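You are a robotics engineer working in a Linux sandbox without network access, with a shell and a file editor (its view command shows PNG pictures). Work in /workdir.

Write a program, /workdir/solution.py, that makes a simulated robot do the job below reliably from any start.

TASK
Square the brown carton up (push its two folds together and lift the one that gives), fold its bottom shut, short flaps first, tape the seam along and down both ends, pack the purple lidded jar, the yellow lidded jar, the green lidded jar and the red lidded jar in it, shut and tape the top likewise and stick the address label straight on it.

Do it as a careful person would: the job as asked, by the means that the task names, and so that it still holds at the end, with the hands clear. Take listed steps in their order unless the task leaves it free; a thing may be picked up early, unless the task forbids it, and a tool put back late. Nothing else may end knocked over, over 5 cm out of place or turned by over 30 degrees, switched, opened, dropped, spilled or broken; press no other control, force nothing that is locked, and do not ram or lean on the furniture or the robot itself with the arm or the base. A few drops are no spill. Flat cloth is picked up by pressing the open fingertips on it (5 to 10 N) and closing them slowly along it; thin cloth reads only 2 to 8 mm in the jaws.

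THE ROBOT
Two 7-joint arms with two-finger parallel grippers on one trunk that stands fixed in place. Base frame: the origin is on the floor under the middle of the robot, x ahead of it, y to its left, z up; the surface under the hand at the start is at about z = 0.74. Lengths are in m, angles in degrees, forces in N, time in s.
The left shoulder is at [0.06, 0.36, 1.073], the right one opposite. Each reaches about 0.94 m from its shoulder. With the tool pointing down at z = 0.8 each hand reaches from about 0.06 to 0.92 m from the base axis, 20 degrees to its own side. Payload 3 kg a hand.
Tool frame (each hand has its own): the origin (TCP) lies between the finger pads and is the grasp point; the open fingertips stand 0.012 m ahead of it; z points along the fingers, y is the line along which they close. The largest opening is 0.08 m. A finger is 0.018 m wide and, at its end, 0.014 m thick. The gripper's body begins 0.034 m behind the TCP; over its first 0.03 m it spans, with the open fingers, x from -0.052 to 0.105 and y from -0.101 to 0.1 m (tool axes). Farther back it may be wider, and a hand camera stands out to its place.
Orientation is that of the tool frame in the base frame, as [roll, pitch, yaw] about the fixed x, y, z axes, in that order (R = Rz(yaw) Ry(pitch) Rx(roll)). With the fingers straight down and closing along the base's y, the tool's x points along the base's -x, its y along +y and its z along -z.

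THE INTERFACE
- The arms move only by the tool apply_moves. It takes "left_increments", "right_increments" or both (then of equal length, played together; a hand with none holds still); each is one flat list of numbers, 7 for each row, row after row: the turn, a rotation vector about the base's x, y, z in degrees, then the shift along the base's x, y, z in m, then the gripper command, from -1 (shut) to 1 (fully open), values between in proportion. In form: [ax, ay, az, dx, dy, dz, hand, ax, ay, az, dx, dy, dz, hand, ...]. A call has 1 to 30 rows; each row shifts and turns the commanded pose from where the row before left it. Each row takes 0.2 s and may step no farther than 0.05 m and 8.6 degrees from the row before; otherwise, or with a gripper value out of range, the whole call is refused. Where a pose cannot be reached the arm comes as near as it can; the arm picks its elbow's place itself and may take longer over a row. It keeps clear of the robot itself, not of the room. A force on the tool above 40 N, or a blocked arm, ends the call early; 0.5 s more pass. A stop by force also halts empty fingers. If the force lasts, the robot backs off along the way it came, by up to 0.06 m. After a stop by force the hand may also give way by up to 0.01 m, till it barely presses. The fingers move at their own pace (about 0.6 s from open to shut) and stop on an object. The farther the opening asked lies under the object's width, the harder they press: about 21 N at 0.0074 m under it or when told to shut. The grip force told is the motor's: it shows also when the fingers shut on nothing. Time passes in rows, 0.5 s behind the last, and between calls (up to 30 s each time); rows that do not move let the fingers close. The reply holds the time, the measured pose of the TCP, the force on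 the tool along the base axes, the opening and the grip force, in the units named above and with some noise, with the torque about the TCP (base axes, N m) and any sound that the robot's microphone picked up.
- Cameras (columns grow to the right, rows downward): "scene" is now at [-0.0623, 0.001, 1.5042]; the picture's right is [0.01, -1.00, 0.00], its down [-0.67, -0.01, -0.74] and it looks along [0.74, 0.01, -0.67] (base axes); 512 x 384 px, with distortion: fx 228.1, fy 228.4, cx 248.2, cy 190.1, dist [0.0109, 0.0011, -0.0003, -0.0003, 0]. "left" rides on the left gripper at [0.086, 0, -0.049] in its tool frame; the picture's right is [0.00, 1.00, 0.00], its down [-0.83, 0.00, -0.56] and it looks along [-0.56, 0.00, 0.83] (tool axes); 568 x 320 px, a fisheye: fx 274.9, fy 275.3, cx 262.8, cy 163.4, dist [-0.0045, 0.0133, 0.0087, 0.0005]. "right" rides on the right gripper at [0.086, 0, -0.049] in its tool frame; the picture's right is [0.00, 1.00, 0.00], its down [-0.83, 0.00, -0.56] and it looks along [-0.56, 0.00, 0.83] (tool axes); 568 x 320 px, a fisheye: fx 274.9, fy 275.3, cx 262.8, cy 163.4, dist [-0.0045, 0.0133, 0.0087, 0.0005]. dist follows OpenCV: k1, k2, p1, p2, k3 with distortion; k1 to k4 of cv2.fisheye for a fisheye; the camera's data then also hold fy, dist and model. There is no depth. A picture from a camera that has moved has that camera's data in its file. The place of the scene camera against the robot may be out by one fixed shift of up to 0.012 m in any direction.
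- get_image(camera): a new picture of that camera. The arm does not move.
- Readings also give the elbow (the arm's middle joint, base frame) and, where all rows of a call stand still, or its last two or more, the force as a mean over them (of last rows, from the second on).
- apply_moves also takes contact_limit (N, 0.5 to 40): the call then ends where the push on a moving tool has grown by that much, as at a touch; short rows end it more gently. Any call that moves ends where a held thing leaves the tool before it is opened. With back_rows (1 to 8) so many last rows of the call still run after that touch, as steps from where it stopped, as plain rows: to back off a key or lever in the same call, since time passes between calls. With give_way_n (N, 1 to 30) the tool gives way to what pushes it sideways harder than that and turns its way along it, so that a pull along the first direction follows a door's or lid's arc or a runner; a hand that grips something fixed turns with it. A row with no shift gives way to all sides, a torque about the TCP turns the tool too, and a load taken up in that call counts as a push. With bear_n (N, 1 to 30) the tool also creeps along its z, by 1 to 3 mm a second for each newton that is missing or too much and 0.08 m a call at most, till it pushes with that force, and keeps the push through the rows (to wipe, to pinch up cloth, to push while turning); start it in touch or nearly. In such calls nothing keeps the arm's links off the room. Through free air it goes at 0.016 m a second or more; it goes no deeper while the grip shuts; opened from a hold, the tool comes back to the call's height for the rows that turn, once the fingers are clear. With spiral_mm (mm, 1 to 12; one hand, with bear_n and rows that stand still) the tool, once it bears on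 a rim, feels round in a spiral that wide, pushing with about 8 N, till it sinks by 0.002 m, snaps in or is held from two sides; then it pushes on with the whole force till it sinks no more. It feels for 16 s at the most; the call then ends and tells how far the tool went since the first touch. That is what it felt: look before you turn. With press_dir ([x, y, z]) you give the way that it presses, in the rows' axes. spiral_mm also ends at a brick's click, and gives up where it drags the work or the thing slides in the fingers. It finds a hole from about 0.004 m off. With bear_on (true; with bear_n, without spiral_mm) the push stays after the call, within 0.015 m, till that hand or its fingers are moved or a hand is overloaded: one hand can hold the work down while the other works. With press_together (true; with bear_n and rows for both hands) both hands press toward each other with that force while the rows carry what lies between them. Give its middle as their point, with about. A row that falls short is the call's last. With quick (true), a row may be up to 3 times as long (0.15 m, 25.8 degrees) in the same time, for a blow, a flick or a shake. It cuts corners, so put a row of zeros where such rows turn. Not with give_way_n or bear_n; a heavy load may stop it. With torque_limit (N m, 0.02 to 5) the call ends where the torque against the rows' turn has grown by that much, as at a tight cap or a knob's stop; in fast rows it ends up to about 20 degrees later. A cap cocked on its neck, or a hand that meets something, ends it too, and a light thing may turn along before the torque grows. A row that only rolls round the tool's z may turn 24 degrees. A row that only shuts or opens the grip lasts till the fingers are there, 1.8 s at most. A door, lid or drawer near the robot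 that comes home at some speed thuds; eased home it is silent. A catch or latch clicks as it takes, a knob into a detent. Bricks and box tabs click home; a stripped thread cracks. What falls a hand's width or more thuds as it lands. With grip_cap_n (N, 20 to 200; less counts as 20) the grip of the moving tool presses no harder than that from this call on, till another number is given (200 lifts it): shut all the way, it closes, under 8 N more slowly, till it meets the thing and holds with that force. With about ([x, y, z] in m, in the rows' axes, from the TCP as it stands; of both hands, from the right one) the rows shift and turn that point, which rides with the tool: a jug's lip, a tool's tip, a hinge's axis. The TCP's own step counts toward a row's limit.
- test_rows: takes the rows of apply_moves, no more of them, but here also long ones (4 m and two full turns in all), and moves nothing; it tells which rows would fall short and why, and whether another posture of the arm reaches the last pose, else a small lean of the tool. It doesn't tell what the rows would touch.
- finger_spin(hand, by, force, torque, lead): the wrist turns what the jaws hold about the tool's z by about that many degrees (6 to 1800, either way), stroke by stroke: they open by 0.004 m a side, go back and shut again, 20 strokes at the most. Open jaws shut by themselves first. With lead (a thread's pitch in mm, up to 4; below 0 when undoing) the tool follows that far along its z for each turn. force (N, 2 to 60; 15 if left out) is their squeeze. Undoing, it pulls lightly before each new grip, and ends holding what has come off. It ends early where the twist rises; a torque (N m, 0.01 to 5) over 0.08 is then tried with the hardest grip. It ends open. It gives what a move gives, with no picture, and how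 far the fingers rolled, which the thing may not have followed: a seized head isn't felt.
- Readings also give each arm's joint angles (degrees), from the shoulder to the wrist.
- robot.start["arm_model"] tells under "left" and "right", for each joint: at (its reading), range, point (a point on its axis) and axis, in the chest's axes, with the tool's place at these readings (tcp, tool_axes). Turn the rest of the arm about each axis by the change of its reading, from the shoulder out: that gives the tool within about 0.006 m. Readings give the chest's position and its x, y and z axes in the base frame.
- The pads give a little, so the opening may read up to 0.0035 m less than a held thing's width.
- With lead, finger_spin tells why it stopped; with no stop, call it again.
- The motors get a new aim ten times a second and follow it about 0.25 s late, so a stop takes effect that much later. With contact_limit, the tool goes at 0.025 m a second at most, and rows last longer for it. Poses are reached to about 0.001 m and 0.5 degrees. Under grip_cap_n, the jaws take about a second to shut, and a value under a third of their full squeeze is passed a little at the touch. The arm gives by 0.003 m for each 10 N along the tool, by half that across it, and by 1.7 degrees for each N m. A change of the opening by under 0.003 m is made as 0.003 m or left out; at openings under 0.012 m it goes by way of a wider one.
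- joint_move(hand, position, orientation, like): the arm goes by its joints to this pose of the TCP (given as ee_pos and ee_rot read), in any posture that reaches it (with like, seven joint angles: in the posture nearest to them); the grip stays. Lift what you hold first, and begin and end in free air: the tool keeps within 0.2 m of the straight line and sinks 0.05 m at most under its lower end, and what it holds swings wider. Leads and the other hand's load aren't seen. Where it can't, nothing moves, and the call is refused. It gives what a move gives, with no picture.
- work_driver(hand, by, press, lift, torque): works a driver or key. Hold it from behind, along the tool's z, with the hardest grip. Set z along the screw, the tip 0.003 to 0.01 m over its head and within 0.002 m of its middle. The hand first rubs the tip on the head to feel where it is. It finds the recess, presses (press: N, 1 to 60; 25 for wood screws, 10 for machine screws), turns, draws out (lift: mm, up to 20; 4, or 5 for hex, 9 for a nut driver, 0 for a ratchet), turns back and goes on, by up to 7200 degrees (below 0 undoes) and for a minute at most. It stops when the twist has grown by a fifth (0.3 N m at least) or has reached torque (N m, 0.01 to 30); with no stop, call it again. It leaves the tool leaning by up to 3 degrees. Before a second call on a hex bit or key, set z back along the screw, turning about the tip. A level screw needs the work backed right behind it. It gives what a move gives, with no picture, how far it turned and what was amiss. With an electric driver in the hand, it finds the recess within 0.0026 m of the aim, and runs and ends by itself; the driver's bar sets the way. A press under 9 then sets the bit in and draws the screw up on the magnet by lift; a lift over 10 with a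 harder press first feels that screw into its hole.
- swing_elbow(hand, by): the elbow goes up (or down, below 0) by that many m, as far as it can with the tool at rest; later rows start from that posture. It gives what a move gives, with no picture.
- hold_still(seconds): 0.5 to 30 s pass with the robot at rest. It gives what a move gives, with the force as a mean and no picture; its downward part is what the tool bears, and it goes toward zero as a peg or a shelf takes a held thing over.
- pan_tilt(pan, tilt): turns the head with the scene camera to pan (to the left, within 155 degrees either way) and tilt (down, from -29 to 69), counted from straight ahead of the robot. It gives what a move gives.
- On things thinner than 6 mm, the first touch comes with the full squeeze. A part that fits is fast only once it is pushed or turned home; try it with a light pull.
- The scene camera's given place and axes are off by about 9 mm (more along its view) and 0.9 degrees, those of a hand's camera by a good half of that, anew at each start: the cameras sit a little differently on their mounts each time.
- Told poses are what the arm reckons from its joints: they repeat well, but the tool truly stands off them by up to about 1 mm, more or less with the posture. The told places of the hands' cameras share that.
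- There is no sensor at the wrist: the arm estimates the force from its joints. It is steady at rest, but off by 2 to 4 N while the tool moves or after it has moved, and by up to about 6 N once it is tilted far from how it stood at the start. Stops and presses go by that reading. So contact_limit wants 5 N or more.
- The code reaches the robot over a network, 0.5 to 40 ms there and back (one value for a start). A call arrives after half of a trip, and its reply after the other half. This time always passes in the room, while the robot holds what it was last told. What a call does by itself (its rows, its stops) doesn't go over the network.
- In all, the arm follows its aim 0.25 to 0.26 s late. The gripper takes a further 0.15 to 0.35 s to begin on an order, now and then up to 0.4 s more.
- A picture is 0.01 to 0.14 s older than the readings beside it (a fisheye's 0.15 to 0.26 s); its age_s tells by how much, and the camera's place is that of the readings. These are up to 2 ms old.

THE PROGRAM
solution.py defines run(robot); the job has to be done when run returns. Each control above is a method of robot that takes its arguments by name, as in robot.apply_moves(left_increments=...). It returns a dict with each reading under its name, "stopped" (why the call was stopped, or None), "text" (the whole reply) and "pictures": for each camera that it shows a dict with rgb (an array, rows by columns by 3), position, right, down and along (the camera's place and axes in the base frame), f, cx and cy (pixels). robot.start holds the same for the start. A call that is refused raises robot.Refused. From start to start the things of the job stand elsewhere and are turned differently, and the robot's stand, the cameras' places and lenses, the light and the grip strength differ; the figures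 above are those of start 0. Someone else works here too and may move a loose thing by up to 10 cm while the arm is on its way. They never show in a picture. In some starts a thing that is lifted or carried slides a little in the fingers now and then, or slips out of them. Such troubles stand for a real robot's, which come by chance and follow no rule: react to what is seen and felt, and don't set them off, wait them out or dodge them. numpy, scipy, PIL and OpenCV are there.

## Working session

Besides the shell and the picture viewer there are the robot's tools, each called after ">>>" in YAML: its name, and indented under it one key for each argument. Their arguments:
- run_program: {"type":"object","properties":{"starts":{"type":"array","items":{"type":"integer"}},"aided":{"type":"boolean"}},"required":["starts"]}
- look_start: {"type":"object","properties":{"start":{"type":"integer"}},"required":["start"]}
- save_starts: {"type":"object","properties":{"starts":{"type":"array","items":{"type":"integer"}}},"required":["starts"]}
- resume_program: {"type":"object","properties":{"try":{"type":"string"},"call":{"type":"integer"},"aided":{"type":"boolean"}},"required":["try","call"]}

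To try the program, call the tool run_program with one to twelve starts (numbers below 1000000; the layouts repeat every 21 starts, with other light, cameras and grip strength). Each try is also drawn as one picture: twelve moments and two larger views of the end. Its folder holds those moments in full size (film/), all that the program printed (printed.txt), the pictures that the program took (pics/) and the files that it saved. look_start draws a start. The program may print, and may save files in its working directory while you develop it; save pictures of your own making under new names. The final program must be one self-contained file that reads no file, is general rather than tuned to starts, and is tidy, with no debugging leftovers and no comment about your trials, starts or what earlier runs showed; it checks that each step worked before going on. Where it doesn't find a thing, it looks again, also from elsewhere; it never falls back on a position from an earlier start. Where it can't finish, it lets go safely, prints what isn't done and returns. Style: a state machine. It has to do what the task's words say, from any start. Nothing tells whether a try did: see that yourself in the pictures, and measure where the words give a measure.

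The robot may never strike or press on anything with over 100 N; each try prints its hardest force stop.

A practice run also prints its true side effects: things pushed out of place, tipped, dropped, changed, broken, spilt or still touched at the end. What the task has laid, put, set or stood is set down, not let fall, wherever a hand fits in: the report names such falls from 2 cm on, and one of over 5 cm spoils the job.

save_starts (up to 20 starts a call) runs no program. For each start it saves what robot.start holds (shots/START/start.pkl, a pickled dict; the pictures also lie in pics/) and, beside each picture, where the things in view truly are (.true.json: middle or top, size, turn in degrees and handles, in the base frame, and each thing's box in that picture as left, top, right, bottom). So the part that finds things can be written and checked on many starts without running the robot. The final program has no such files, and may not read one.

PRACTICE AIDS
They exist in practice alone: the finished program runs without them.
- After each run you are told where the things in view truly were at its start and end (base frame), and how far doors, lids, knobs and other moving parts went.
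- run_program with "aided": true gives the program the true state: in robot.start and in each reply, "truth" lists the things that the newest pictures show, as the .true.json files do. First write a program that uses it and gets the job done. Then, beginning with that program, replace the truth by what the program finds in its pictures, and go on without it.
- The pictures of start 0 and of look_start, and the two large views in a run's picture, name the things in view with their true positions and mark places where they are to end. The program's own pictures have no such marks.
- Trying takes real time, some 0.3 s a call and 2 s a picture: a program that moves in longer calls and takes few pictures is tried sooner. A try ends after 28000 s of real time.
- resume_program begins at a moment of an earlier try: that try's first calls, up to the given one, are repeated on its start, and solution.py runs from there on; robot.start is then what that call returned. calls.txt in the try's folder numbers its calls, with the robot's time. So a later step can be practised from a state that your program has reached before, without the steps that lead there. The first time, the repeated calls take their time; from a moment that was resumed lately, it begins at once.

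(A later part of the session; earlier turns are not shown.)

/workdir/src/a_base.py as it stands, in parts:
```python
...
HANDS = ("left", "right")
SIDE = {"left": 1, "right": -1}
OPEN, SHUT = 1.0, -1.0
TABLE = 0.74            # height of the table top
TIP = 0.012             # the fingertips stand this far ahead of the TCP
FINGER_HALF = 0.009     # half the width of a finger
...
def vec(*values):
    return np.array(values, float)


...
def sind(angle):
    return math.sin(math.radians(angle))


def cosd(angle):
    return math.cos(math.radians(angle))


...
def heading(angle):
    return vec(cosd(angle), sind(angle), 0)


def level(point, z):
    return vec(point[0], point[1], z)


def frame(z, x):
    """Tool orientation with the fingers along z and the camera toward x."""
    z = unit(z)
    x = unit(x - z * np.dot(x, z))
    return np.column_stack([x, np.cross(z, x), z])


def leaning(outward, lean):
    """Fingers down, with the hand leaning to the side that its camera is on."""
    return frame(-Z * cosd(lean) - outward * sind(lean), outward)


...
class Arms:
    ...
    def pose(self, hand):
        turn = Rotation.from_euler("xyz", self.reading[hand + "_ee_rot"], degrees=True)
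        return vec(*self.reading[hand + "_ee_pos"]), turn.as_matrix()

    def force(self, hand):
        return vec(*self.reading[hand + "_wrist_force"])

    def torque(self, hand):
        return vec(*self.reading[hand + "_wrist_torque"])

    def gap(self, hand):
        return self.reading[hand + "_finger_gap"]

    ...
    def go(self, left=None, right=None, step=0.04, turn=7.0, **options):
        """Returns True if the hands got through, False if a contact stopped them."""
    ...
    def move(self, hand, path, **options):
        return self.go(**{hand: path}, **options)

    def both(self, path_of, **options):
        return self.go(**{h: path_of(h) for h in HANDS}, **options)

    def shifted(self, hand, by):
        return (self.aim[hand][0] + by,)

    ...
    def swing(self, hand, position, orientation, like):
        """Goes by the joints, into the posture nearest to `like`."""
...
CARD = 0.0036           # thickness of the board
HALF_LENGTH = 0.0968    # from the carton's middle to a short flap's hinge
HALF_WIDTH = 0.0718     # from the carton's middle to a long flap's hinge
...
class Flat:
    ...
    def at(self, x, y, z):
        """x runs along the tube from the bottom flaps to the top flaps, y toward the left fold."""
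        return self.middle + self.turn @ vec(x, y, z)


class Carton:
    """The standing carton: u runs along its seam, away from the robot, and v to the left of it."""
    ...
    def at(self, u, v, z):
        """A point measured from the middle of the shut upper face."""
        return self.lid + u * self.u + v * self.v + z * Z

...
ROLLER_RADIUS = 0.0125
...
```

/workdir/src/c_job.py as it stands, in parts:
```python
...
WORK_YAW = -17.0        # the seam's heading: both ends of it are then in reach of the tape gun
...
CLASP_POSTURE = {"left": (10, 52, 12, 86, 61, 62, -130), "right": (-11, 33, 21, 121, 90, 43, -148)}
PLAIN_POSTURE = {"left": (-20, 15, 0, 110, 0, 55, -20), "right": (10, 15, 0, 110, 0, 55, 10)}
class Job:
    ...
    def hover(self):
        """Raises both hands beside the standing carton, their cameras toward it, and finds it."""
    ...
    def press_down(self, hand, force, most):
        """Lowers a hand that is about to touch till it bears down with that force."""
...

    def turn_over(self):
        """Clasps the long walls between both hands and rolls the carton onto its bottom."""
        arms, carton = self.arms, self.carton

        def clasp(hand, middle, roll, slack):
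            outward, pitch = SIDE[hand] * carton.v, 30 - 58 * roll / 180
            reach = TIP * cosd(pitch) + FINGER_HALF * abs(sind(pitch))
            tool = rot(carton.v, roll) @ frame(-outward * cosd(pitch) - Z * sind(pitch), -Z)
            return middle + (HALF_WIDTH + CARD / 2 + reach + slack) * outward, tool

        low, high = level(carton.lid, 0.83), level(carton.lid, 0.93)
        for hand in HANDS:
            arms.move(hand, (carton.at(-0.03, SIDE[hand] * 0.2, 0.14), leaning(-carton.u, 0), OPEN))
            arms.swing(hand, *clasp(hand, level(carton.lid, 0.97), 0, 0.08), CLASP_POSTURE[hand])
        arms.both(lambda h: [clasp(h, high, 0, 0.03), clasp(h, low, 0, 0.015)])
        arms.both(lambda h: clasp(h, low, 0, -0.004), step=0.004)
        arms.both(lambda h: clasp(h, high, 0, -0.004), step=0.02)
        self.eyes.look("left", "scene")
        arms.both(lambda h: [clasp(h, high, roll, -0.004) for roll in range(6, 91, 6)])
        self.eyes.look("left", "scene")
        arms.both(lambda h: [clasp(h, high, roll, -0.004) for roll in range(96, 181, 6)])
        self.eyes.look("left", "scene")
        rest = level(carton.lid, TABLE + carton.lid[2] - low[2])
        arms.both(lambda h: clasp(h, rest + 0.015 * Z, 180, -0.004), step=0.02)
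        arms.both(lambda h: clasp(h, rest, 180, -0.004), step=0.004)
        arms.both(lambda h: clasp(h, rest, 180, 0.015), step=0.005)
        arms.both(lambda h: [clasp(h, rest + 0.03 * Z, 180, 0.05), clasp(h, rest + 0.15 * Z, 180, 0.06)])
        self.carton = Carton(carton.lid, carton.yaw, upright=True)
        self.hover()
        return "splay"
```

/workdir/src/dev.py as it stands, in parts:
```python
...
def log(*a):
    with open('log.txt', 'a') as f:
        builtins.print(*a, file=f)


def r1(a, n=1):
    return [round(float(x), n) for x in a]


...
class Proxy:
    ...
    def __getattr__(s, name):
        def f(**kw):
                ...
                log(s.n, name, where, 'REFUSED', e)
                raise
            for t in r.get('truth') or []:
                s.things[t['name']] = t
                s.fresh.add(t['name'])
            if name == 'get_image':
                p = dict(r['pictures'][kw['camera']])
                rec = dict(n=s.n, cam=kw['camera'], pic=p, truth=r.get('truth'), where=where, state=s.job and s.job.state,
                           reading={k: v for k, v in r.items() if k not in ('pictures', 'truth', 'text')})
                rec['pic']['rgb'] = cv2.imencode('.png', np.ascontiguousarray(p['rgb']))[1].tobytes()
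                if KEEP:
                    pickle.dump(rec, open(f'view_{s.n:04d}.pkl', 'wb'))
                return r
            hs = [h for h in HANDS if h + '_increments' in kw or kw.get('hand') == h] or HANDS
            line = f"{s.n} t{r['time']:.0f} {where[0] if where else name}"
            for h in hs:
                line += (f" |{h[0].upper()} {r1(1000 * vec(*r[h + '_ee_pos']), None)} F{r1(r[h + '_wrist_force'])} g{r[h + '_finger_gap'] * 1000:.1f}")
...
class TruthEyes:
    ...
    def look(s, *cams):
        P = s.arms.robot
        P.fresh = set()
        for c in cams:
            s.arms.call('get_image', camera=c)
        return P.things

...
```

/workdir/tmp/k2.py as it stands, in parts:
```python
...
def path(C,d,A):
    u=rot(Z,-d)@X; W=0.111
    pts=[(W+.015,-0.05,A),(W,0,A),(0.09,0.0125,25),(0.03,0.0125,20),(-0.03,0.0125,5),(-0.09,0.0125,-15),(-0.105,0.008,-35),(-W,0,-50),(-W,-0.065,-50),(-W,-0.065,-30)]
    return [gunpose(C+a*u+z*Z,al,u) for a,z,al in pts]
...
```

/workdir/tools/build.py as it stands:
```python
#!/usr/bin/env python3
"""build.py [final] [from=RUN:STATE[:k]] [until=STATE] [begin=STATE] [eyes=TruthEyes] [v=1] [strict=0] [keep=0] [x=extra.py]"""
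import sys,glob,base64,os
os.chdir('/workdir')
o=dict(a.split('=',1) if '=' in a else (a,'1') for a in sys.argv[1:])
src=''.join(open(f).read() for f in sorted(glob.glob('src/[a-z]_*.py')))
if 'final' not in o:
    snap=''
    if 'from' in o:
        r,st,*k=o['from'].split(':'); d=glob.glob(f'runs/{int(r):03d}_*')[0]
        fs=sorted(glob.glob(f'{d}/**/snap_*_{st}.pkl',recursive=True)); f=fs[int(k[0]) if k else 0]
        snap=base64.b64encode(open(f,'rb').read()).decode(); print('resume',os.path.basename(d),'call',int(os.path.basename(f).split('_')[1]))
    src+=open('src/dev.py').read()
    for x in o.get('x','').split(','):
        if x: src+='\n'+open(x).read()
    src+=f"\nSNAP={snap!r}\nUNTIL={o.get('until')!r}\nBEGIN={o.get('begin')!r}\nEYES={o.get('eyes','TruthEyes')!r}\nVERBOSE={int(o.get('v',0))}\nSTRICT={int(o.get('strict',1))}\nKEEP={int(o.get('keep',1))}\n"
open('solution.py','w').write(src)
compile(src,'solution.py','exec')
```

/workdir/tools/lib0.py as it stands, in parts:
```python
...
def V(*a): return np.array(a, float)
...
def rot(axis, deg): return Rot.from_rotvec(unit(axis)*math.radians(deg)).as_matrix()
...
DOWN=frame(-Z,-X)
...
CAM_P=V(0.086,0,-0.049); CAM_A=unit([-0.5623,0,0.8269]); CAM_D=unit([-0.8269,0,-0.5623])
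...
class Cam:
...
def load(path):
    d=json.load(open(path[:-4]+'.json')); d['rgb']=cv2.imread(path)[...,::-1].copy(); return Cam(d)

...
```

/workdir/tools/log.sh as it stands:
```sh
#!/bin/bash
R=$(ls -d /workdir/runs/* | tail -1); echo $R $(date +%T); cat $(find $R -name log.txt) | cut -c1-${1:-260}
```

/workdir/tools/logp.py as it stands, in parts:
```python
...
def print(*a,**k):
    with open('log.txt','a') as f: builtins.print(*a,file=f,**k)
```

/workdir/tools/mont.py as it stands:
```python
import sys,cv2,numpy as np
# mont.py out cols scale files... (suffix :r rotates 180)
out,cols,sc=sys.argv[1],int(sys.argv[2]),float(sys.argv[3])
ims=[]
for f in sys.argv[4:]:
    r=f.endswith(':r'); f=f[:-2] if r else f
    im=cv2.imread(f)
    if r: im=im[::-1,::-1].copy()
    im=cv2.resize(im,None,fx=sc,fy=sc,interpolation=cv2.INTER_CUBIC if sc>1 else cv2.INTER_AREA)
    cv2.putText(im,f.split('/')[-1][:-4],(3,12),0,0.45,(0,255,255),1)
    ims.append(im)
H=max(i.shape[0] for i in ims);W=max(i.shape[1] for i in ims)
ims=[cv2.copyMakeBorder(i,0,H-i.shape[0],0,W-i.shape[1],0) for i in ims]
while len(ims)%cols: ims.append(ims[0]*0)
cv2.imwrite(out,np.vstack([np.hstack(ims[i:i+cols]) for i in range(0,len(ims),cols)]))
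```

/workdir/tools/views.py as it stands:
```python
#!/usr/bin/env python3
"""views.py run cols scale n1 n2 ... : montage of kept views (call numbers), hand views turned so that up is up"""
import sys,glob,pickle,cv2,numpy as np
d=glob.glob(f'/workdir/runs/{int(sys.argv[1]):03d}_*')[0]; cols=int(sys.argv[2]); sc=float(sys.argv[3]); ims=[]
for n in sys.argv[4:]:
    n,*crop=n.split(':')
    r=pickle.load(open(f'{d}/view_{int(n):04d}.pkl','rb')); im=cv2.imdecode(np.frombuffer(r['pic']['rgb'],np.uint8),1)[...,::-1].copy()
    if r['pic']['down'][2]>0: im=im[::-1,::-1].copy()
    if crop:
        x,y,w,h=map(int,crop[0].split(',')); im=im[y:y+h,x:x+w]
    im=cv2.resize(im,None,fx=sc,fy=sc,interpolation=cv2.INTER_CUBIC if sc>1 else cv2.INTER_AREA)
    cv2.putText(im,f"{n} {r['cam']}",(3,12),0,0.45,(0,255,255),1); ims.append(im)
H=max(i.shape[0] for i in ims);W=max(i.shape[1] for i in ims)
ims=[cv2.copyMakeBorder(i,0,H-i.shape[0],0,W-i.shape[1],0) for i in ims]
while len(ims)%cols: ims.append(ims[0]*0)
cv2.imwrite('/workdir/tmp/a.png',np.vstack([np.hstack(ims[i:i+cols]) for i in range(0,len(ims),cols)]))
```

```bash
cd /workdir; sed -i "s/reading={k: v for k, v in r.items() if k not in ('pictures', 'truth', 'text')})/reading={k: v for k, v in s.job.arms.reading.items() if k not in ('pictures', 'truth', 'text', 'arm_model')})/" src/dev.py
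python3 - <<'E'
import pickle,sys
sys.path.insert(0,'tools')
from lib0 import *
np.set_printoptions(precision=4,suppress=True)
L=lambda n:pickle.load(open(f'/workdir/runs/032_start0/view_{n:04d}.pkl','rb'))
for ns in ((138,139,140),(154,155,156),(167,168,169)):
  c=Cam({**L(ns[1])['pic'],'rgb':None}); R=c.R@np.column_stack([Y,CAM_D,CAM_A]).T; p=c.p-R@CAM_P
  for n in ns:
    r=L(n)
    for t in r['truth']:
        if 'tape' in t['name']:
            Rg=R@(rot(Y,-16)@DOWN).T
            print(n,t); print('   c in gun frame rel. expected',(V(*t['centre'])-p)@Rg+GRIP,'handle',(V(*t['handles'][0])-p)@Rg+GRIP)
E
grep -h "red tape gun" runs/027_start19/log.txt; python3 -c "
import json
for t in json.load(open('/workdir/shots/0/pics/000_scene.true.json'))['things']:
    if 'gun' in t['name']:
        import numpy as np,math
        d=np.array(t['handles'][0])-t['centre']; a=math.radians(t['yaw']); print(d@[[math.cos(a),-math.sin(a),0],[math.sin(a),math.cos(a),0],[0,0,1]])"
```

```text
138 {'name': 'red tape gun', 'centre': [0.771, -0.12, 1.026], 'size': [0.307, 0.125, 0.058], 'yaw': 163.0, 'tilt': 90, 'foot_top_z': [0.861, 1.19], 'handles': [[0.799, -0.129, 1.116]]}
   c in gun frame rel. expected [ 0.0006 -0.0015  0.0014] handle [-0.0932 -0.0146  0.0015]
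139 {'name': 'red tape gun', 'centre': [0.771, -0.12, 1.026], 'size': [0.307, 0.125, 0.058], 'yaw': 163.0, 'tilt': 90, 'foot_top_z': [0.861, 1.19], 'handles': [[0.799, -0.129, 1.116]]}
   c in gun frame rel. expected [ 0.0006 -0.0015  0.0014] handle [-0.0932 -0.0146  0.0015]
140 {'name': 'red tape gun', 'centre': [0.771, -0.12, 1.026], 'size': [0.307, 0.125, 0.058], 'yaw': 163.0, 'tilt': 90, 'foot_top_z': [0.861, 1.19], 'handles': [[0.799, -0.129, 1.116]]}
   c in gun frame rel. expected [ 0.0006 -0.0015  0.0014] handle [-0.0932 -0.0146  0.0015]
154 {'name': 'red tape gun', 'centre': [0.475, -0.03, 0.973], 'size': [0.307, 0.125, 0.058], 'yaw': -18.0, 'tilt': 90, 'foot_top_z': [0.826, 1.119], 'handles': [[0.396, -0.005, 1.02]]}
   c in gun frame rel. expected [-0.001  -0.0007  0.0012] handle [-0.0952 -0.015   0.0001]
155 {'name': 'red tape gun', 'centre': [0.475, -0.03, 0.973], 'size': [0.307, 0.125, 0.058], 'yaw': -18.0, 'tilt': 90, 'foot_top_z': [0.826, 1.119], 'handles': [[0.396, -0.005, 1.02]]}
   c in gun frame rel. expected [-0.001  -0.0007  0.0012] handle [-0.0952 -0.015   0.0001]
156 {'name': 'red tape gun', 'centre': [0.475, -0.03, 0.973], 'size': [0.307, 0.125, 0.058], 'yaw': -18.0, 'tilt': 90, 'foot_top_z': [0.826, 1.119], 'handles': [[0.396, -0.005, 1.02]]}
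   c in gun frame rel. expected [-0.001  -0.0007  0.0012] handle [-0.0952 -0.015   0.0001]
167 {'name': 'red tape gun', 'centre': [0.496, -0.038, 1.114], 'size': [0.307, 0.125, 0.058], 'yaw': -17.0, 'tilt': 90, 'foot_top_z': [0.948, 1.279], 'handles': [[0.444, -0.022, 1.192]]}
   c in gun frame rel. expected [-0.004   0.0005  0.0017] handle [-0.0976 -0.0159  0.0012]
168 {'name': 'red tape gun', 'centre': [0.496, -0.038, 1.114], 'size': [0.307, 0.125, 0.058], 'yaw': -17.0, 'tilt': 90, 'foot_top_z': [0.948, 1.279], 'handles': [[0.444, -0.022, 1.192]]}
   c in gun frame rel. expected [-0.004   0.0005  0.0017] handle [-0.0976 -0.0159  0.0012]
169 {'name': 'red tape gun', 'centre': [0.496, -0.038, 1.114], 'size': [0.307, 0.125, 0.058], 'yaw': -17.0, 'tilt': 90, 'foot_top_z': [0.948, 1.279], 'handles': [[0.444, -0.022, 1.192]]}
   c in gun frame rel. expected [-0.004   0.0005  0.0017] handle [-0.0976 -0.0159  0.0012]
{'name': 'red tape gun', 'centre': [0.86, -0.2, 0.928], 'size': [0.307, 0.125, 0.058], 'yaw': 141.0, 'tilt': 90, 'foot_top_z': [0.775, 1.081], 'handles': [[0.902, -0.234, 1.007]]}
{'name': 'red tape gun', 'centre': [0.755, -0.116, 1.029], 'size': [0.307, 0.125, 0.058], 'yaw': 141.0, 'tilt': 90, 'foot_top_z': [0.864, 1.194], 'handles': [[0.776, -0.133, 1.12]]}
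[-0.0940926  -0.01776462  0.        ]
```

```bash
cd /workdir; python3 - <<'E'
s=open('src/c_job.py').read()
i=s.index('    def turn_over(self):')
s=s[:i]+'''    def turn_over(self):
        """Clasps the long walls between both hands and rolls the carton onto its bottom."""
        arms, carton = self.arms, self.carton

        def clasp(height, yaw, roll, pitch, slack):
            """Both hands' poses; their fingertips grip only while they meet the wall nearly square."""
            across, poses = heading(yaw + 90), {}
            reach = HALF_WIDTH + CARD / 2 + TIP * cosd(pitch) + FINGER_HALF * abs(sind(pitch)) + slack
            for hand in HANDS:
                outward = SIDE[hand] * across
                tool = rot(across, roll) @ frame(-outward * cosd(pitch) - Z * sind(pitch), -Z)
                poses[hand] = (level(carton.lid, height) + reach * outward, tool)
            return poses

        def through(*stages, **options):
            arms.both(lambda h: [clasp(*stage)[h] for stage in stages], **options)

        yaw, low, high, squeeze = carton.yaw, 0.846, 0.93, -0.006
        rest = TABLE + carton.lid[2] - low
        for hand in HANDS:
            arms.move(hand, (carton.at(-0.03, SIDE[hand] * 0.2, 0.14), leaning(-carton.u, 0), OPEN))
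            arms.swing(hand, *clasp(0.97, yaw, 0, 30, 0.08)[hand], CLASP_POSTURE[hand])
        through((high, yaw, 0, 20, 0.03), (low, yaw, 0, 11, 0.012))
        through((low, yaw, 0, 11, squeeze), step=0.004)
        through((low + 0.02, yaw, 0, 11, squeeze), step=0.006)
        through(*[(high, yaw * (1 - part), 0, 8, squeeze) for part in (0, 0.25, 0.5, 0.75, 1)], step=0.015, turn=3)
        self.eyes.look("left")
        through(*[(high, 0, roll, 8 - 16 * roll / 180, squeeze) for roll in range(5, 181, 5)], turn=5.1)
        self.eyes.look("left", "scene")
        through((rest + 0.015, 0, 180, -11, squeeze), step=0.015)
        through((rest, 0, 180, -11, squeeze), step=0.004)
        through((rest, 0, 180, -11, 0.006), step=0.004)
        self.eyes.look("left", "scene")
        through((rest, 0, 180, -35, 0.006), (rest, 0, 180, -35, -0.003), step=0.004)
        through(*[(rest, WORK_YAW * part / 6, 180, -35, -0.003) for part in range(1, 7)], turn=3)
        through((rest, WORK_YAW, 180, -35, 0.015), step=0.005)
        through((rest + 0.03, WORK_YAW, 180, -35, 0.05), (rest + 0.16, WORK_YAW, 180, -35, 0.1))
        self.carton = carton = Carton(carton.lid, WORK_YAW, upright=True)
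        for hand in HANDS:
            arms.swing(hand, carton.at(-0.03, SIDE[hand] * 0.2, 0.17), leaning(-carton.u, 0), PLAIN_POSTURE[hand])
        self.hover()
        return "splay"
'''
open('src/c_job.py','w').write(s)
E
cat > exp/ends.py <<'E'
def ends(self):
    c=self.carton
    self.arms.go(left=(c.at(-0.14,0.03,0.1),leaning(-c.u,10)),right=(c.at(0.13,-0.03,0.1),leaning(c.u,0)))
    self.eyes.look('left','right')
    self.hover()
_t=Job.turn_over
def turn_over(self):
    ends(self); return _t(self)
Job.turn_over=turn_over
E
tools/build.py from=32:turn_over x=exp/ends.py until=splay_short
```

```text
resume 032_start0 call 180
```

>>> resume_program:
  try: "032_start0"
  call: 180
  aided: true

```text
start 0: the program ran to its end; ended at 365 s after 47 calls; force stops 0; side effects: none; picture: runs/035_start0/film.png
truly, at the start (base frame, m): brown carton middle [0.713, 0.023, 0.742], turned -82.0 degrees; purple lidded jar middle [0.771, 0.291, 0.782], turned -103.0 degrees; brown carton inside top [0.669, 0.017, 0.813], turned -82.0 degrees; yellow lidded jar middle [0.763, 0.201, 0.782], turned -85.0 degrees; green lidded jar middle [0.857, 0.283, 0.782], turned -90.0 degrees; red lidded jar middle [0.849, 0.193, 0.782], turned -107.0 degrees; address label middle [0.826, -0.281, 0.815], turned -85.0 degrees; brown carton back bottom flap middle [0.646, -0.127, 0.751], turned to 0.0 degrees (shut 90.0, open 0.0); brown carton back wall middle [0.732, -0.115, 0.751], turned to 178.0 degrees (shut 90.0, open 0.0); label feeder middle [0.852, -0.278, 0.777], turned -85.0 degrees; brown carton back top flap middle [0.817, -0.104, 0.751], turned to 0.0 degrees (shut 90.0, open 0.0); brown carton front bottom flap middle [0.627, 0.012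, 0.742], turned to 0.0 degrees (shut 90.0, open 0.0); red tape gun middle [0.762, -0.451, 0.769], turned 14.0 degrees; brown carton left bottom flap middle [0.628, 0.037, 0.748], turned to 0.0 degrees (shut 90.0, open 0.0)
truly, at the end (base frame, m): brown carton middle [0.638, -0.153, 0.792], turned 163.0 degrees; purple lidded jar middle [0.771, 0.291, 0.782], turned -103.0 degrees; brown carton inside top [0.659, -0.084, 0.748], turned 163.0 degrees; yellow lidded jar middle [0.763, 0.201, 0.782], turned -85.0 degrees; green lidded jar middle [0.857, 0.283, 0.782], turned -90.0 degrees; red lidded jar middle [0.849, 0.193, 0.782], turned -107.0 degrees; address label middle [0.826, -0.281, 0.815], turned -85.0 degrees; brown carton back top flap middle [0.682, 0.012, 0.866], turned to -50.8 degrees (shut 90.0, open 0.0); brown carton front top flap middle [0.63, -0.18, 0.865], turned to -51.0 degrees (shut 90.0, open 0.0); brown carton right top flap middle [0.563, -0.055, 0.875], turned to 0.0 degrees (shut 90.0, open 0.0); brown carton left top flap middle [0.749, -0.112, 0.875], turned to 0.0 degrees (shut 90.0, open 0.0); brown carton back wall middle [0.674, -0.014, 0.792], turned to 92.5 degrees (shut 90.0, open 0.0); brown carton right wall middle [0.563, -0.055, 0.792], turned to 87.5 degrees (shut 90.0, open 0.0); brown carton left wall middle [0.749, -0.112, 0.792], turned to 87.5 degrees (shut 90.0, open 0.0); brown carton back bottom flap middle [0.664, -0.048, 0.742], turned to 90.2 degrees (shut 90.0, open 0.0); brown carton front bottom flap middle [0.648, -0.119, 0.742], turned to 90.2 degrees (shut 90.0, open 0.0)
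truly, parts that move: brown carton back bottom flap turns from 90 (shut) to 0 (open) degrees: 0 at the start, 0 to 90.3 on the way, 90.2 at the end; brown carton back wall turns from 90 (shut) to 0 (open) degrees: 178 at the start, 92.5 to 178 on the way, 92.5 at the end; brown carton back top flap turns from 90 (shut) to 0 (open) degrees: 0 at the start, -87.4 to 0.8 on the way, -50.8 at the end; brown carton front bottom flap turns from 90 (shut) to 0 (open) degrees: 0 at the start, 0 to 90.3 on the way, 90.2 at the end; brown carton left bottom flap turns from 90 (shut) to 0 (open) degrees: 0 at the start, 0 to 90 on the way, 89.9 at the end; brown carton right bottom flap turns from 90 (shut) to 0 (open) degrees: 90 at the start, 89.9 to 90 on the way, 89.9 at the end; brown carton left wall turns from 90 (shut) to 0 (open) degrees: 87.5 at the start, 87.5 to 87.5 on the way, 87.5 at the end; brown carton right wall turns from 90 (shut) to 0 (open) degrees: 87.5 at the start, 87.5 to 87.5 on the way, 87.5 at the end
```

```bash
cd /workdir; tools/log.sh 200; ls runs/035*/ | grep view | tr '\n' ' '
```

```text
/workdir/runs/035_start0 22:54:16
== turn_over (after call 180)
181 t290 ends:839 |L [528,-15,1015] F[1.1,0.3,-2.1] g80.1 |R [772,-152,1012] F[0.0,-2.0,-1.3] g80.1
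184 t292 hover:286 |L [529,-15,1054] F[1.6,0.9,-2.7] g80.1 |R [772,-154,1051] F[-0.1,1.3,-0.7] g80.1
185 t296 hover:287 |L [651,11,1056] F[0.9,-0.3,-3.6] g80.1 |R [602,-165,1052] F[0.6,-0.9,0.8] g80.1
   CARTON [655.0, -82.7, 861.0] yaw -16.5 skew -2.2 tilt 90 {'left': 90, 'right': 90, 'near': 90, 'far': 90}
188 t299 turn_over:561 |L [682,117,1056] F[0.5,-1.0,-0.8] g80.1
189 t303 turn_over:562 |L [702,79,971] F[0.0,-0.6,-2.7] g80.1
190 t306 turn_over:561 |R [570,-270,1051] F[0.5,1.5,-1.0] g80.1
191 t310 turn_over:562 |R [608,-245,970] F[0.8,-2.3,-2.1] g80.1
192 t312 through:556 |L [683,12,846] F[1.4,0.9,-2.4] g80.1 |R [627,-178,846] F[-0.5,0.7,-2.8] g80.1 NEAR [table r.stalk 10]
193 t314 through:556 |L [681,1,846] F[3.8,9.7,-2.9] g80.1 |R [632,-166,846] F[-5.1,-10.3,-0.8] g80.1 NEAR [table l.stalk 9]
194 t315 through:556 |L [681,1,865] F[4.8,11.0,-3.7] g80.1 |R [632,-165,865] F[-2.8,-9.7,-5.1] g80.1 NEAR [table r.stalk 10]
195 t318 through:556 |L [656,4,929] F[1.6,11.2,-3.5] g80.1 |R [656,-169,929] F[-0.8,-9.6,-0.9] g80.1
197 t325 through:556 |L [656,3,929] F[1.5,11.2,-3.3] g80.1 |R [657,-168,930] F[-1.8,-12.1,-1.5] g80.1
198 t326 through:556 |L [657,3,929] F[1.5,10.5,-2.6] g80.1 |R [657,-169,930] F[-0.6,-10.7,-2.4] g80.1
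201 t329 through:556 |L [656,4,821] F[0.1,12.6,-1.9] g80.1 |R [656,-169,822] F[0.2,-10.3,-1.6] g80.1 NEAR [label r.body 11]
202 t330 through:556 |L [657,4,810] F[1.2,11.6,5.2] g79.8 |R [656,-170,810] F[0.3,-9.0,4.9] g79.8 NEAR [label r.body 10]
203 t331 through:556 |L [655,10,808] F[2.3,-1.1,-2.2] g80.1 |R [655,-175,807] F[0.4,1.2,-1.5] g80.1 NEAR [label r.body 10]
206 t333 through:556 |L [656,5,807] F[0.5,6.5,-3.2] g80.1 |R [656,-171,807] F[-1.3,-5.7,-1.5] g80.1
207 t335 through:556 |L [681,1,807] F[2.0,6.5,-3.0] g80.1 |R [630,-167,807] F[0.2,-6.9,-1.5] g80.1
208 t336 through:556 |L [685,16,807] F[0.4,1.8,-2.7] g80.1 |R [625,-181,807] F[1.6,-0.2,-1.6] g80.1
209 t338 through:556 |L [710,98,967] F[0.1,0.9,-3.7] g80.1 |R [599,-262,967] F[1.0,-1.0,-2.2] g80.1
210 t340 turn_over:580 |L [684,117,1015] F[1.5,1.0,-4.3] g80.1
211 t342 turn_over:580 |R [568,-265,1015] F[-0.3,-0.7,-0.3] g80.1
212 t343 hover:286 |L [685,117,1015] F[1.8,1.3,-3.2] g80.1 |R [568,-265,1015] F[-0.4,-0.5,-0.4] g80.1
213 t346 hover:287 |L [652,12,984] F[1.6,0.7,-2.6] g80.1 |R [601,-160,985] F[-1.6,-3.2,1.2] g80.1
   CARTON [657.0, -83.5, 792.0] yaw -17.0 skew 2.5 tilt 90 {'left': 1, 'right': 1, 'near': 0, 'far': 0}
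== splay (after call 215)
216 t348 over_flaps:396 |L [674,-29,955] F[1.1,-0.5,-2.7] g0.0 |R [641,-138,955] F[-1.6,-0.5,-0.7] g0.0
217 t349 over_flaps:397 |L [673,-30,901] F[1.4,-0.4,-0.9] g0.0 |R [641,-137,901] F[0.2,0.6,1.0] g0.0
218 t350 press_flaps:388 |L [678,-10,899] F[-2.4,-6.5,-2.0] g0.0 |R [634,-158,899] F[3.9,5.1,2.4] g0.0
219 t351 press_flaps:388 |L [685,11,893] F[-0.2,-5.0,1.7] g0.0 |R [629,-178,893] F[1.9,5.2,5.7] g0.0
220 t352 press_flaps:388 |L [690,26,876] F[-1.0,-3.5,0.9] g0.0 |R [624,-194,877] F[2.8,4.0,4.2] g0.0
221 t353 press_flaps:388 |L [692,32,859] F[-0.5,-3.5,1.8] g0.0 |R [622,-201,860] F[1.0,3.9,5.2] g0.0
222 t362 splay:404 |L [692,33,859] F[-0.3,-2.9,1.2] g0.0 |R [622,-201,859] F[1.4,3.3,4.5] g0.0
223 t363 press_flaps:388 |L [686,12,891] F[0.8,0.2,-3.9] g0.0 |R [628,-179,891] F[0.4,-0.1,-1.0] g0.0
224 t364 hover:286 |L [686,12,985] F[1.7,0.8,-2.5] g0.0 |R [628,-179,985] F[1.8,-1.2,-2.0] g0.0
225 t365 hover:287 |L [654,11,984] F[0.3,1.4,-2.1] g80.1 |R [603,-160,985] F[0.1,-0.5,0.4] g80.1
   CARTON [656.0, -83.5, 792.0] yaw -17.0 skew 2.5 tilt 90 {'left': -51, 'right': -51, 'near': 0, 'far': 0}
== splay_short (after call 227)
view_0182.pkl view_0183.pkl view_0186.pkl view_0187.pkl view_0196.pkl view_0199.pkl view_0200.pkl view_0204.pkl view_0205.pkl view_0214.pkl view_0215.pkl view_0226.pkl view_0227.pkl 
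```

```bash
cd /workdir; tools/views.py 35 3 0.85 182 183 199 214 226 227
```

```text
(no output)
```

View /workdir/tmp/a.png

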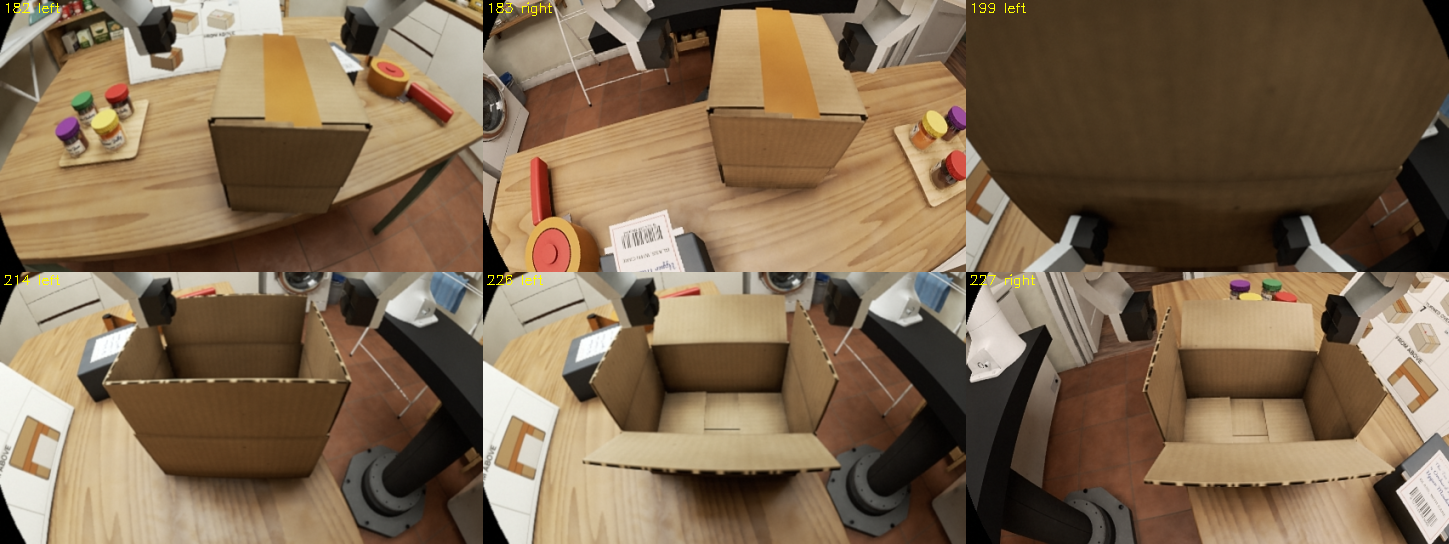

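```bash
cd /workdir; cat > exp/t1.py <<'E'
def gq(self,tag):
    a=self.arms; c=self.carton; f=a.force('right')-F0[0]; t=a.torque('right')
    e=(a.pose('right')[0]-a.aim['right'][0])*1000
    log(f"      {tag} Fu {f@c.u:.1f} Fv {f@c.v:.1f} Fz {f[2]:.1f} Tv {t@c.v:.2f} Tz {t[2]:.2f} gap {a.gap('right')*1000:.1f} err {e@c.u:.1f} {e[2]:.1f} {a.sounds}")
    h=list(a.sounds); a.sounds.clear(); return ' '.join(h)
F0=[np.zeros(3)]
def tape(self):
    arms, carton, at = self.arms, self.carton, self.roller_at
    wall = HALF_LENGTH + CARD / 2 + ROLLER_RADIUS
    def roll(place, step=0.005):
        arms.go(right=[at(*place),(),(),()], step=step, turn=3); return gq(self,r1(np.array(place)*[1000,1000,1],0))
    arms.go(right=(vec(0.65, -0.32, 1.12), at(0, 0, 25)[1]))
    arms.go(right=[at(wall + 0.02, 0.04, 22), at(wall + 0.012, -0.055, 22)], step=0.03)
    roll((wall+0.006,-0.055,22)); F0[0]=arms.force('right')
    for d in (0,2,4,6,8,10,13,16,19,22,26):
        if 'rip' in roll((wall-d/1000,-0.055,22)): break
    d/=1000
    for z in (-0.04,-0.02,-0.004): roll((wall-d,z,22))
    for p in ((wall-0.009,0.006,25),(wall-0.012,0.014,25),(0.088,0.014,25),(0.088,0.012,25),(0.088,0.011,25),(0.088,0.010,25),(0.088,0.009,25),(0.088,0.008,25),(0.088,0.007,25),(0.02,0.007,25)): roll(p)
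    tool = leaning(carton.v, 40)
    rim = carton.at(0.02, 0.055, 0) - tool @ vec(FINGER_HALF, 0, TIP)
    arms.go(left=arms.shifted("left", 0.02 * Z), step=0.01)
    arms.go(left=[arms.shifted("left", 0.06 * Z), (carton.at(-0.08, 0.12, 0.1), rot(Z, -45) @ arms.aim["left"][1]),
                  (rim + 0.05 * Z + 0.04 * carton.v, tool), (rim + 0.008 * Z,)])
    self.press_down("left", 22, 0.035)
    for p in ((-0.02, 0.008, 12), (-0.06, 0.009, -3), (-0.094, 0.009, -18), (-0.104, 0.008, -35)): roll(p,0.006)
    return 'near'
Job.tape=tape
def near(self):
    arms, carton, at = self.arms, self.carton, self.roller_at
    wall = HALF_LENGTH + CARD / 2 + ROLLER_RADIUS
    def roll(place, step=0.005):
        arms.go(right=[at(*place),(),(),()], step=step, turn=3); return gq(self,r1(np.array(place)*[1000,1000,1],0))
    for p in ((-0.109, 0.002, -50),(-wall+0.003,-0.006,-62),(-wall+0.003,-0.015,-65),(-wall+0.003,-0.03,-65)): roll(p)
    for d in (5,7,9,12,15,18):
        if 'rip' in roll((-wall+d/1000,-0.03,-65)): break
    d/=1000
    for z in (-0.045,-0.065): roll((-wall+d,z,-65))
    self.eyes.look('scene')
    return 'cut'
Job.near=near
E
tools/build.py from=32:tape x=exp/t1.py until=cut
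```

```text
resume 032_start0 call 124
```

>>> resume_program:
  try: "032_start0"
  call: 124
  aided: true

```text
start 0: the program ran to its end; ended at 208 s after 4 calls; force stops 0; side effects: jam carton back bottom is still touched; jam carton front bottom is still touched; picture: runs/036_start0/film.png
truly, at the start (base frame, m): brown carton middle [0.713, 0.023, 0.742], turned -82.0 degrees; purple lidded jar middle [0.771, 0.291, 0.782], turned -103.0 degrees; brown carton inside top [0.669, 0.017, 0.813], turned -82.0 degrees; yellow lidded jar middle [0.763, 0.201, 0.782], turned -85.0 degrees; green lidded jar middle [0.857, 0.283, 0.782], turned -90.0 degrees; red lidded jar middle [0.849, 0.193, 0.782], turned -107.0 degrees; address label middle [0.826, -0.281, 0.815], turned -85.0 degrees; brown carton back bottom flap middle [0.646, -0.127, 0.751], turned to 0.0 degrees (shut 90.0, open 0.0); brown carton back wall middle [0.732, -0.115, 0.751], turned to 178.0 degrees (shut 90.0, open 0.0); label feeder middle [0.852, -0.278, 0.777], turned -85.0 degrees; brown carton back top flap middle [0.817, -0.104, 0.751], turned to 0.0 degrees (shut 90.0, open 0.0); brown carton front bottom flap middle [0.627, 0.012, 0.742], turned to 0.0 degrees (shut 90.0, open 0.0); red tape gun middle [0.762, -0.451, 0.769], turned 14.0 degrees; brown carton left bottom flap middle [0.628, 0.037, 0.748], turned to 0.0 degrees (shut 90.0, open 0.0)
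truly, at the end (base frame, m): brown carton middle [0.63, -0.151, 0.861], turned -17.0 degrees; purple lidded jar middle [0.771, 0.291, 0.782], turned -103.0 degrees; brown carton inside top [0.651, -0.082, 0.906], turned -17.0 degrees; yellow lidded jar middle [0.763, 0.201, 0.782], turned -85.0 degrees; green lidded jar middle [0.857, 0.283, 0.782], turned -90.0 degrees; red lidded jar middle [0.849, 0.193, 0.782], turned -107.0 degrees; address label middle [0.826, -0.281, 0.815], turned -85.0 degrees; brown carton left bottom flap middle [0.595, -0.066, 0.908], turned to 89.6 degrees (shut 90.0, open 0.0); brown carton front bottom flap middle [0.64, -0.117, 0.915], turned to 86.1 degrees (shut 90.0, open 0.0); brown carton back bottom flap middle [0.667, -0.049, 0.915], turned to 86.1 degrees (shut 90.0, open 0.0); brown carton left wall middle [0.561, -0.055, 0.861], turned to 87.5 degrees (shut 90.0, open 0.0); brown carton back wall middle [0.677, -0.015, 0.861], turned to 92.5 degrees (shut 90.0, open 0.0); brown carton right bottom flap middle [0.713, -0.099, 0.909], turned to 89.6 degrees (shut 90.0, open 0.0); brown carton left top flap middle [0.561, -0.055, 0.779], turned to 0.0 degrees (shut 90.0, open 0.0); brown carton right wall middle [0.746, -0.111, 0.861], turned to 87.5 degrees (shut 90.0, open 0.0); brown carton front top flap middle [0.63, -0.15, 0.775], turned to 1.7 degrees (shut 90.0, open 0.0)
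truly, parts that move: brown carton back bottom flap turns from 90 (shut) to 0 (open) degrees: 0 at the start, -87.3 to 90.3 on the way, 86.1 at the end; brown carton back wall turns from 90 (shut) to 0 (open) degrees: 178 at the start, 47.6 to 178 on the way, 92.5 at the end; brown carton back top flap turns from 90 (shut) to 0 (open) degrees: 0 at the start, -0.9 to 8.5 on the way, -0.1 at the end; brown carton front bottom flap turns from 90 (shut) to 0 (open) degrees: 0 at the start, -89.8 to 90.3 on the way, 86.1 at the end; brown carton left bottom flap turns from 90 (shut) to 0 (open) degrees: 0 at the start, 0 to 98.7 on the way, 89.6 at the end; brown carton right bottom flap turns from 90 (shut) to 0 (open) degrees: -0 at the start, -0 to 101.6 on the way, 89.6 at the end; brown carton left wall turns from 90 (shut) to 0 (open) degrees: 23.5 at the start, 23.4 to 132.4 on the way, 87.5 at the end; brown carton right wall turns from 90 (shut) to 0 (open) degrees: 23.5 at the start, 23.4 to 132.4 on the way, 87.5 at the end
```

```bash
cd /workdir; tools/log.sh 220 | grep -v "roll:.*g[0-9.]*\( T\[.*\]\)\?\( >> heard.*\)\?$"
```

```text
/workdir/runs/036_start0 22:58:46
== tape (after call 124)
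125 t208 tape:848 |R [706,-450,1035] F[1.2,-1.5,0.4] g0.0 >> heard: thud STOP stopped in row 5 (right hand): the held thing left the tool; the commanded pose is now the measured one
SETBACK tape stopped in row 5 (right hand): the held thing left the tool; the commanded pose is now the measured one
```

```bash
cd /workdir; ls runs/036_start0/film; tail -6 runs/036_start0/calls.txt; tools/views.py 36 3 0.85 126 127 128; cp tmp/a.png tmp/b.png;  python3 - <<'E'
import pickle
for n in (126,127,128):
    r=pickle.load(open(f'/workdir/runs/036_start0/view_{n:04d}.pkl','rb'))
    print(n,[t for t in r['truth'] if ('tape' in t['name'])])
E
python3 tools/mont.py tmp/c.png 3 0.8 $(ls runs/036_start0/film/*.png | tail -3); python3 -c "
import cv2,numpy as np
a=cv2.imread('/workdir/tmp/b.png');b=cv2.imread('/workdir/tmp/c.png');b=cv2.resize(b,(a.shape[1],b.shape[0]*a.shape[1]//b.shape[1]));cv2.imwrite('/workdir/tmp/a.png',np.vstack([a,b]))"
```

```text
00_40s.png
01_51s.png
02_81s.png
03_90s.png
04_102s.png
05_123s.png
06_139s.png
07_154s.png
08_172s.png
09_185s.png
10_206s.png
11_208s.png
123 202.4 s apply_moves
124 205.5 s apply_moves
125 207.7 s apply_moves
126 207.7 s get_image
127 207.7 s get_image
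128 207.7 s get_image
126 []
127 []
128 []
```

View /workdir/tmp/a.png

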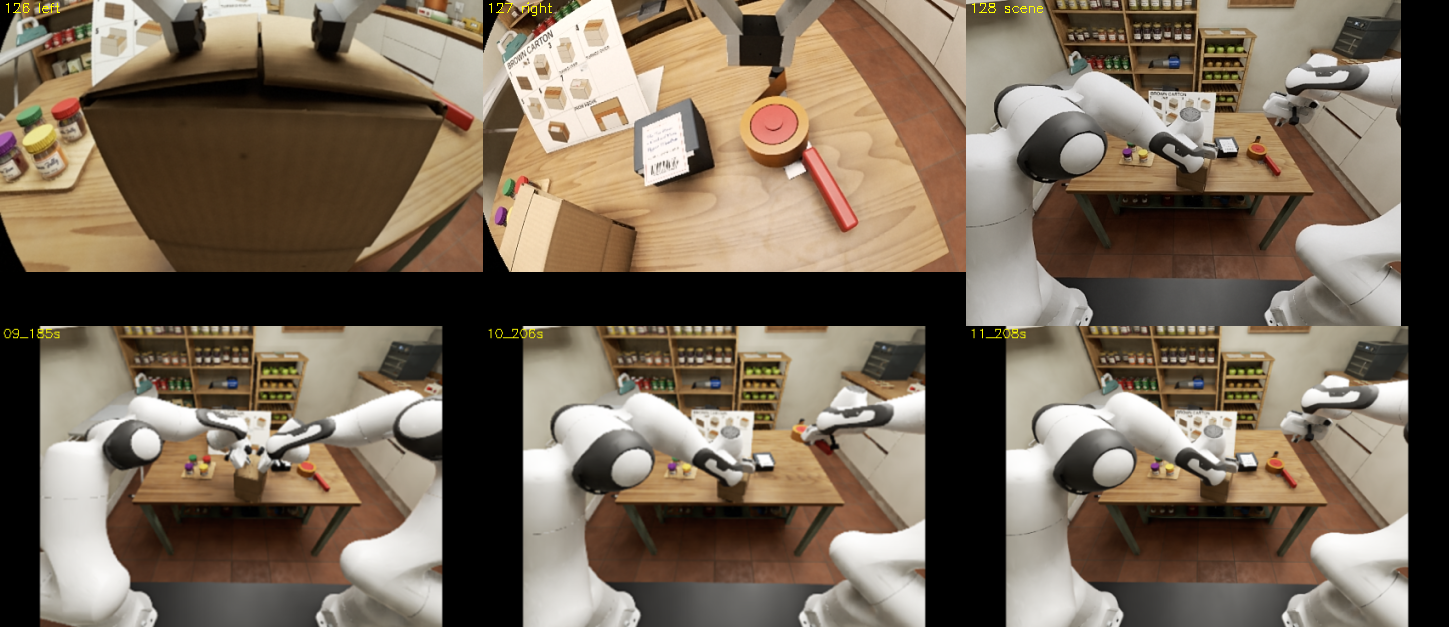

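>>> resume_program:
  try: "032_start0"
  call: 124
  aided: true

```text
start 0: the program ran to its end; ended at 263 s after 37 calls; force stops 0; side effects: tape gun is still touched; picture: runs/037_start0/film.png
truly, at the start (base frame, m): brown carton middle [0.713, 0.023, 0.742], turned -82.0 degrees; purple lidded jar middle [0.771, 0.291, 0.782], turned -103.0 degrees; brown carton inside top [0.669, 0.017, 0.813], turned -82.0 degrees; yellow lidded jar middle [0.763, 0.201, 0.782], turned -85.0 degrees; green lidded jar middle [0.857, 0.283, 0.782], turned -90.0 degrees; red lidded jar middle [0.849, 0.193, 0.782], turned -107.0 degrees; address label middle [0.826, -0.281, 0.815], turned -85.0 degrees; brown carton back bottom flap middle [0.646, -0.127, 0.751], turned to 0.0 degrees (shut 90.0, open 0.0); brown carton back wall middle [0.732, -0.115, 0.751], turned to 178.0 degrees (shut 90.0, open 0.0); label feeder middle [0.852, -0.278, 0.777], turned -85.0 degrees; brown carton back top flap middle [0.817, -0.104, 0.751], turned to 0.0 degrees (shut 90.0, open 0.0); brown carton front bottom flap middle [0.627, 0.012, 0.742], turned to 0.0 degrees (shut 90.0, open 0.0); red tape gun middle [0.762, -0.451, 0.769], turned 14.0 degrees; brown carton left bottom flap middle [0.628, 0.037, 0.748], turned to 0.0 degrees (shut 90.0, open 0.0)
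truly, at the end (base frame, m): purple lidded jar middle [0.771, 0.291, 0.782], turned -103.0 degrees; yellow lidded jar middle [0.763, 0.201, 0.782], turned -85.0 degrees; green lidded jar middle [0.857, 0.283, 0.782], turned -90.0 degrees; red lidded jar middle [0.849, 0.193, 0.782], turned -107.0 degrees; address label middle [0.826, -0.281, 0.815], turned -85.0 degrees; red tape gun middle [0.769, -0.122, 1.013], turned 167.0 degrees; label feeder middle [0.852, -0.278, 0.777], turned -85.0 degrees; parcel board middle [0.81, 0.242, 0.745], turned -95.0 degrees; parcel leaflet middle [1.065, -0.012, 0.873], turned -94.0 degrees
truly, parts that move: brown carton back bottom flap turns from 90 (shut) to 0 (open) degrees: 0 at the start, 0 to 90.3 on the way, 89.9 at the end; brown carton back wall turns from 90 (shut) to 0 (open) degrees: 178 at the start, 92.5 to 178 on the way, 92.6 at the end; brown carton back top flap turns from 90 (shut) to 0 (open) degrees: 0 at the start, -0.3 to 0.5 on the way, 0.5 at the end; brown carton front bottom flap turns from 90 (shut) to 0 (open) degrees: 0 at the start, 0 to 90.3 on the way, 90 at the end; brown carton left bottom flap turns from 90 (shut) to 0 (open) degrees: 0 at the start, 0 to 90 on the way, 89.7 at the end; brown carton left wall turns from 90 (shut) to 0 (open) degrees: 87.5 at the start, 87.4 to 87.5 on the way, 87.4 at the end; brown carton left top flap turns from 90 (shut) to 0 (open) degrees: 0 at the start, 0 to 0 on the way, 0 at the end; brown carton front top flap turns from 90 (shut) to 0 (open) degrees: 1.7 at the start, 1.1 to 1.7 on the way, 1.1 at the end
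```

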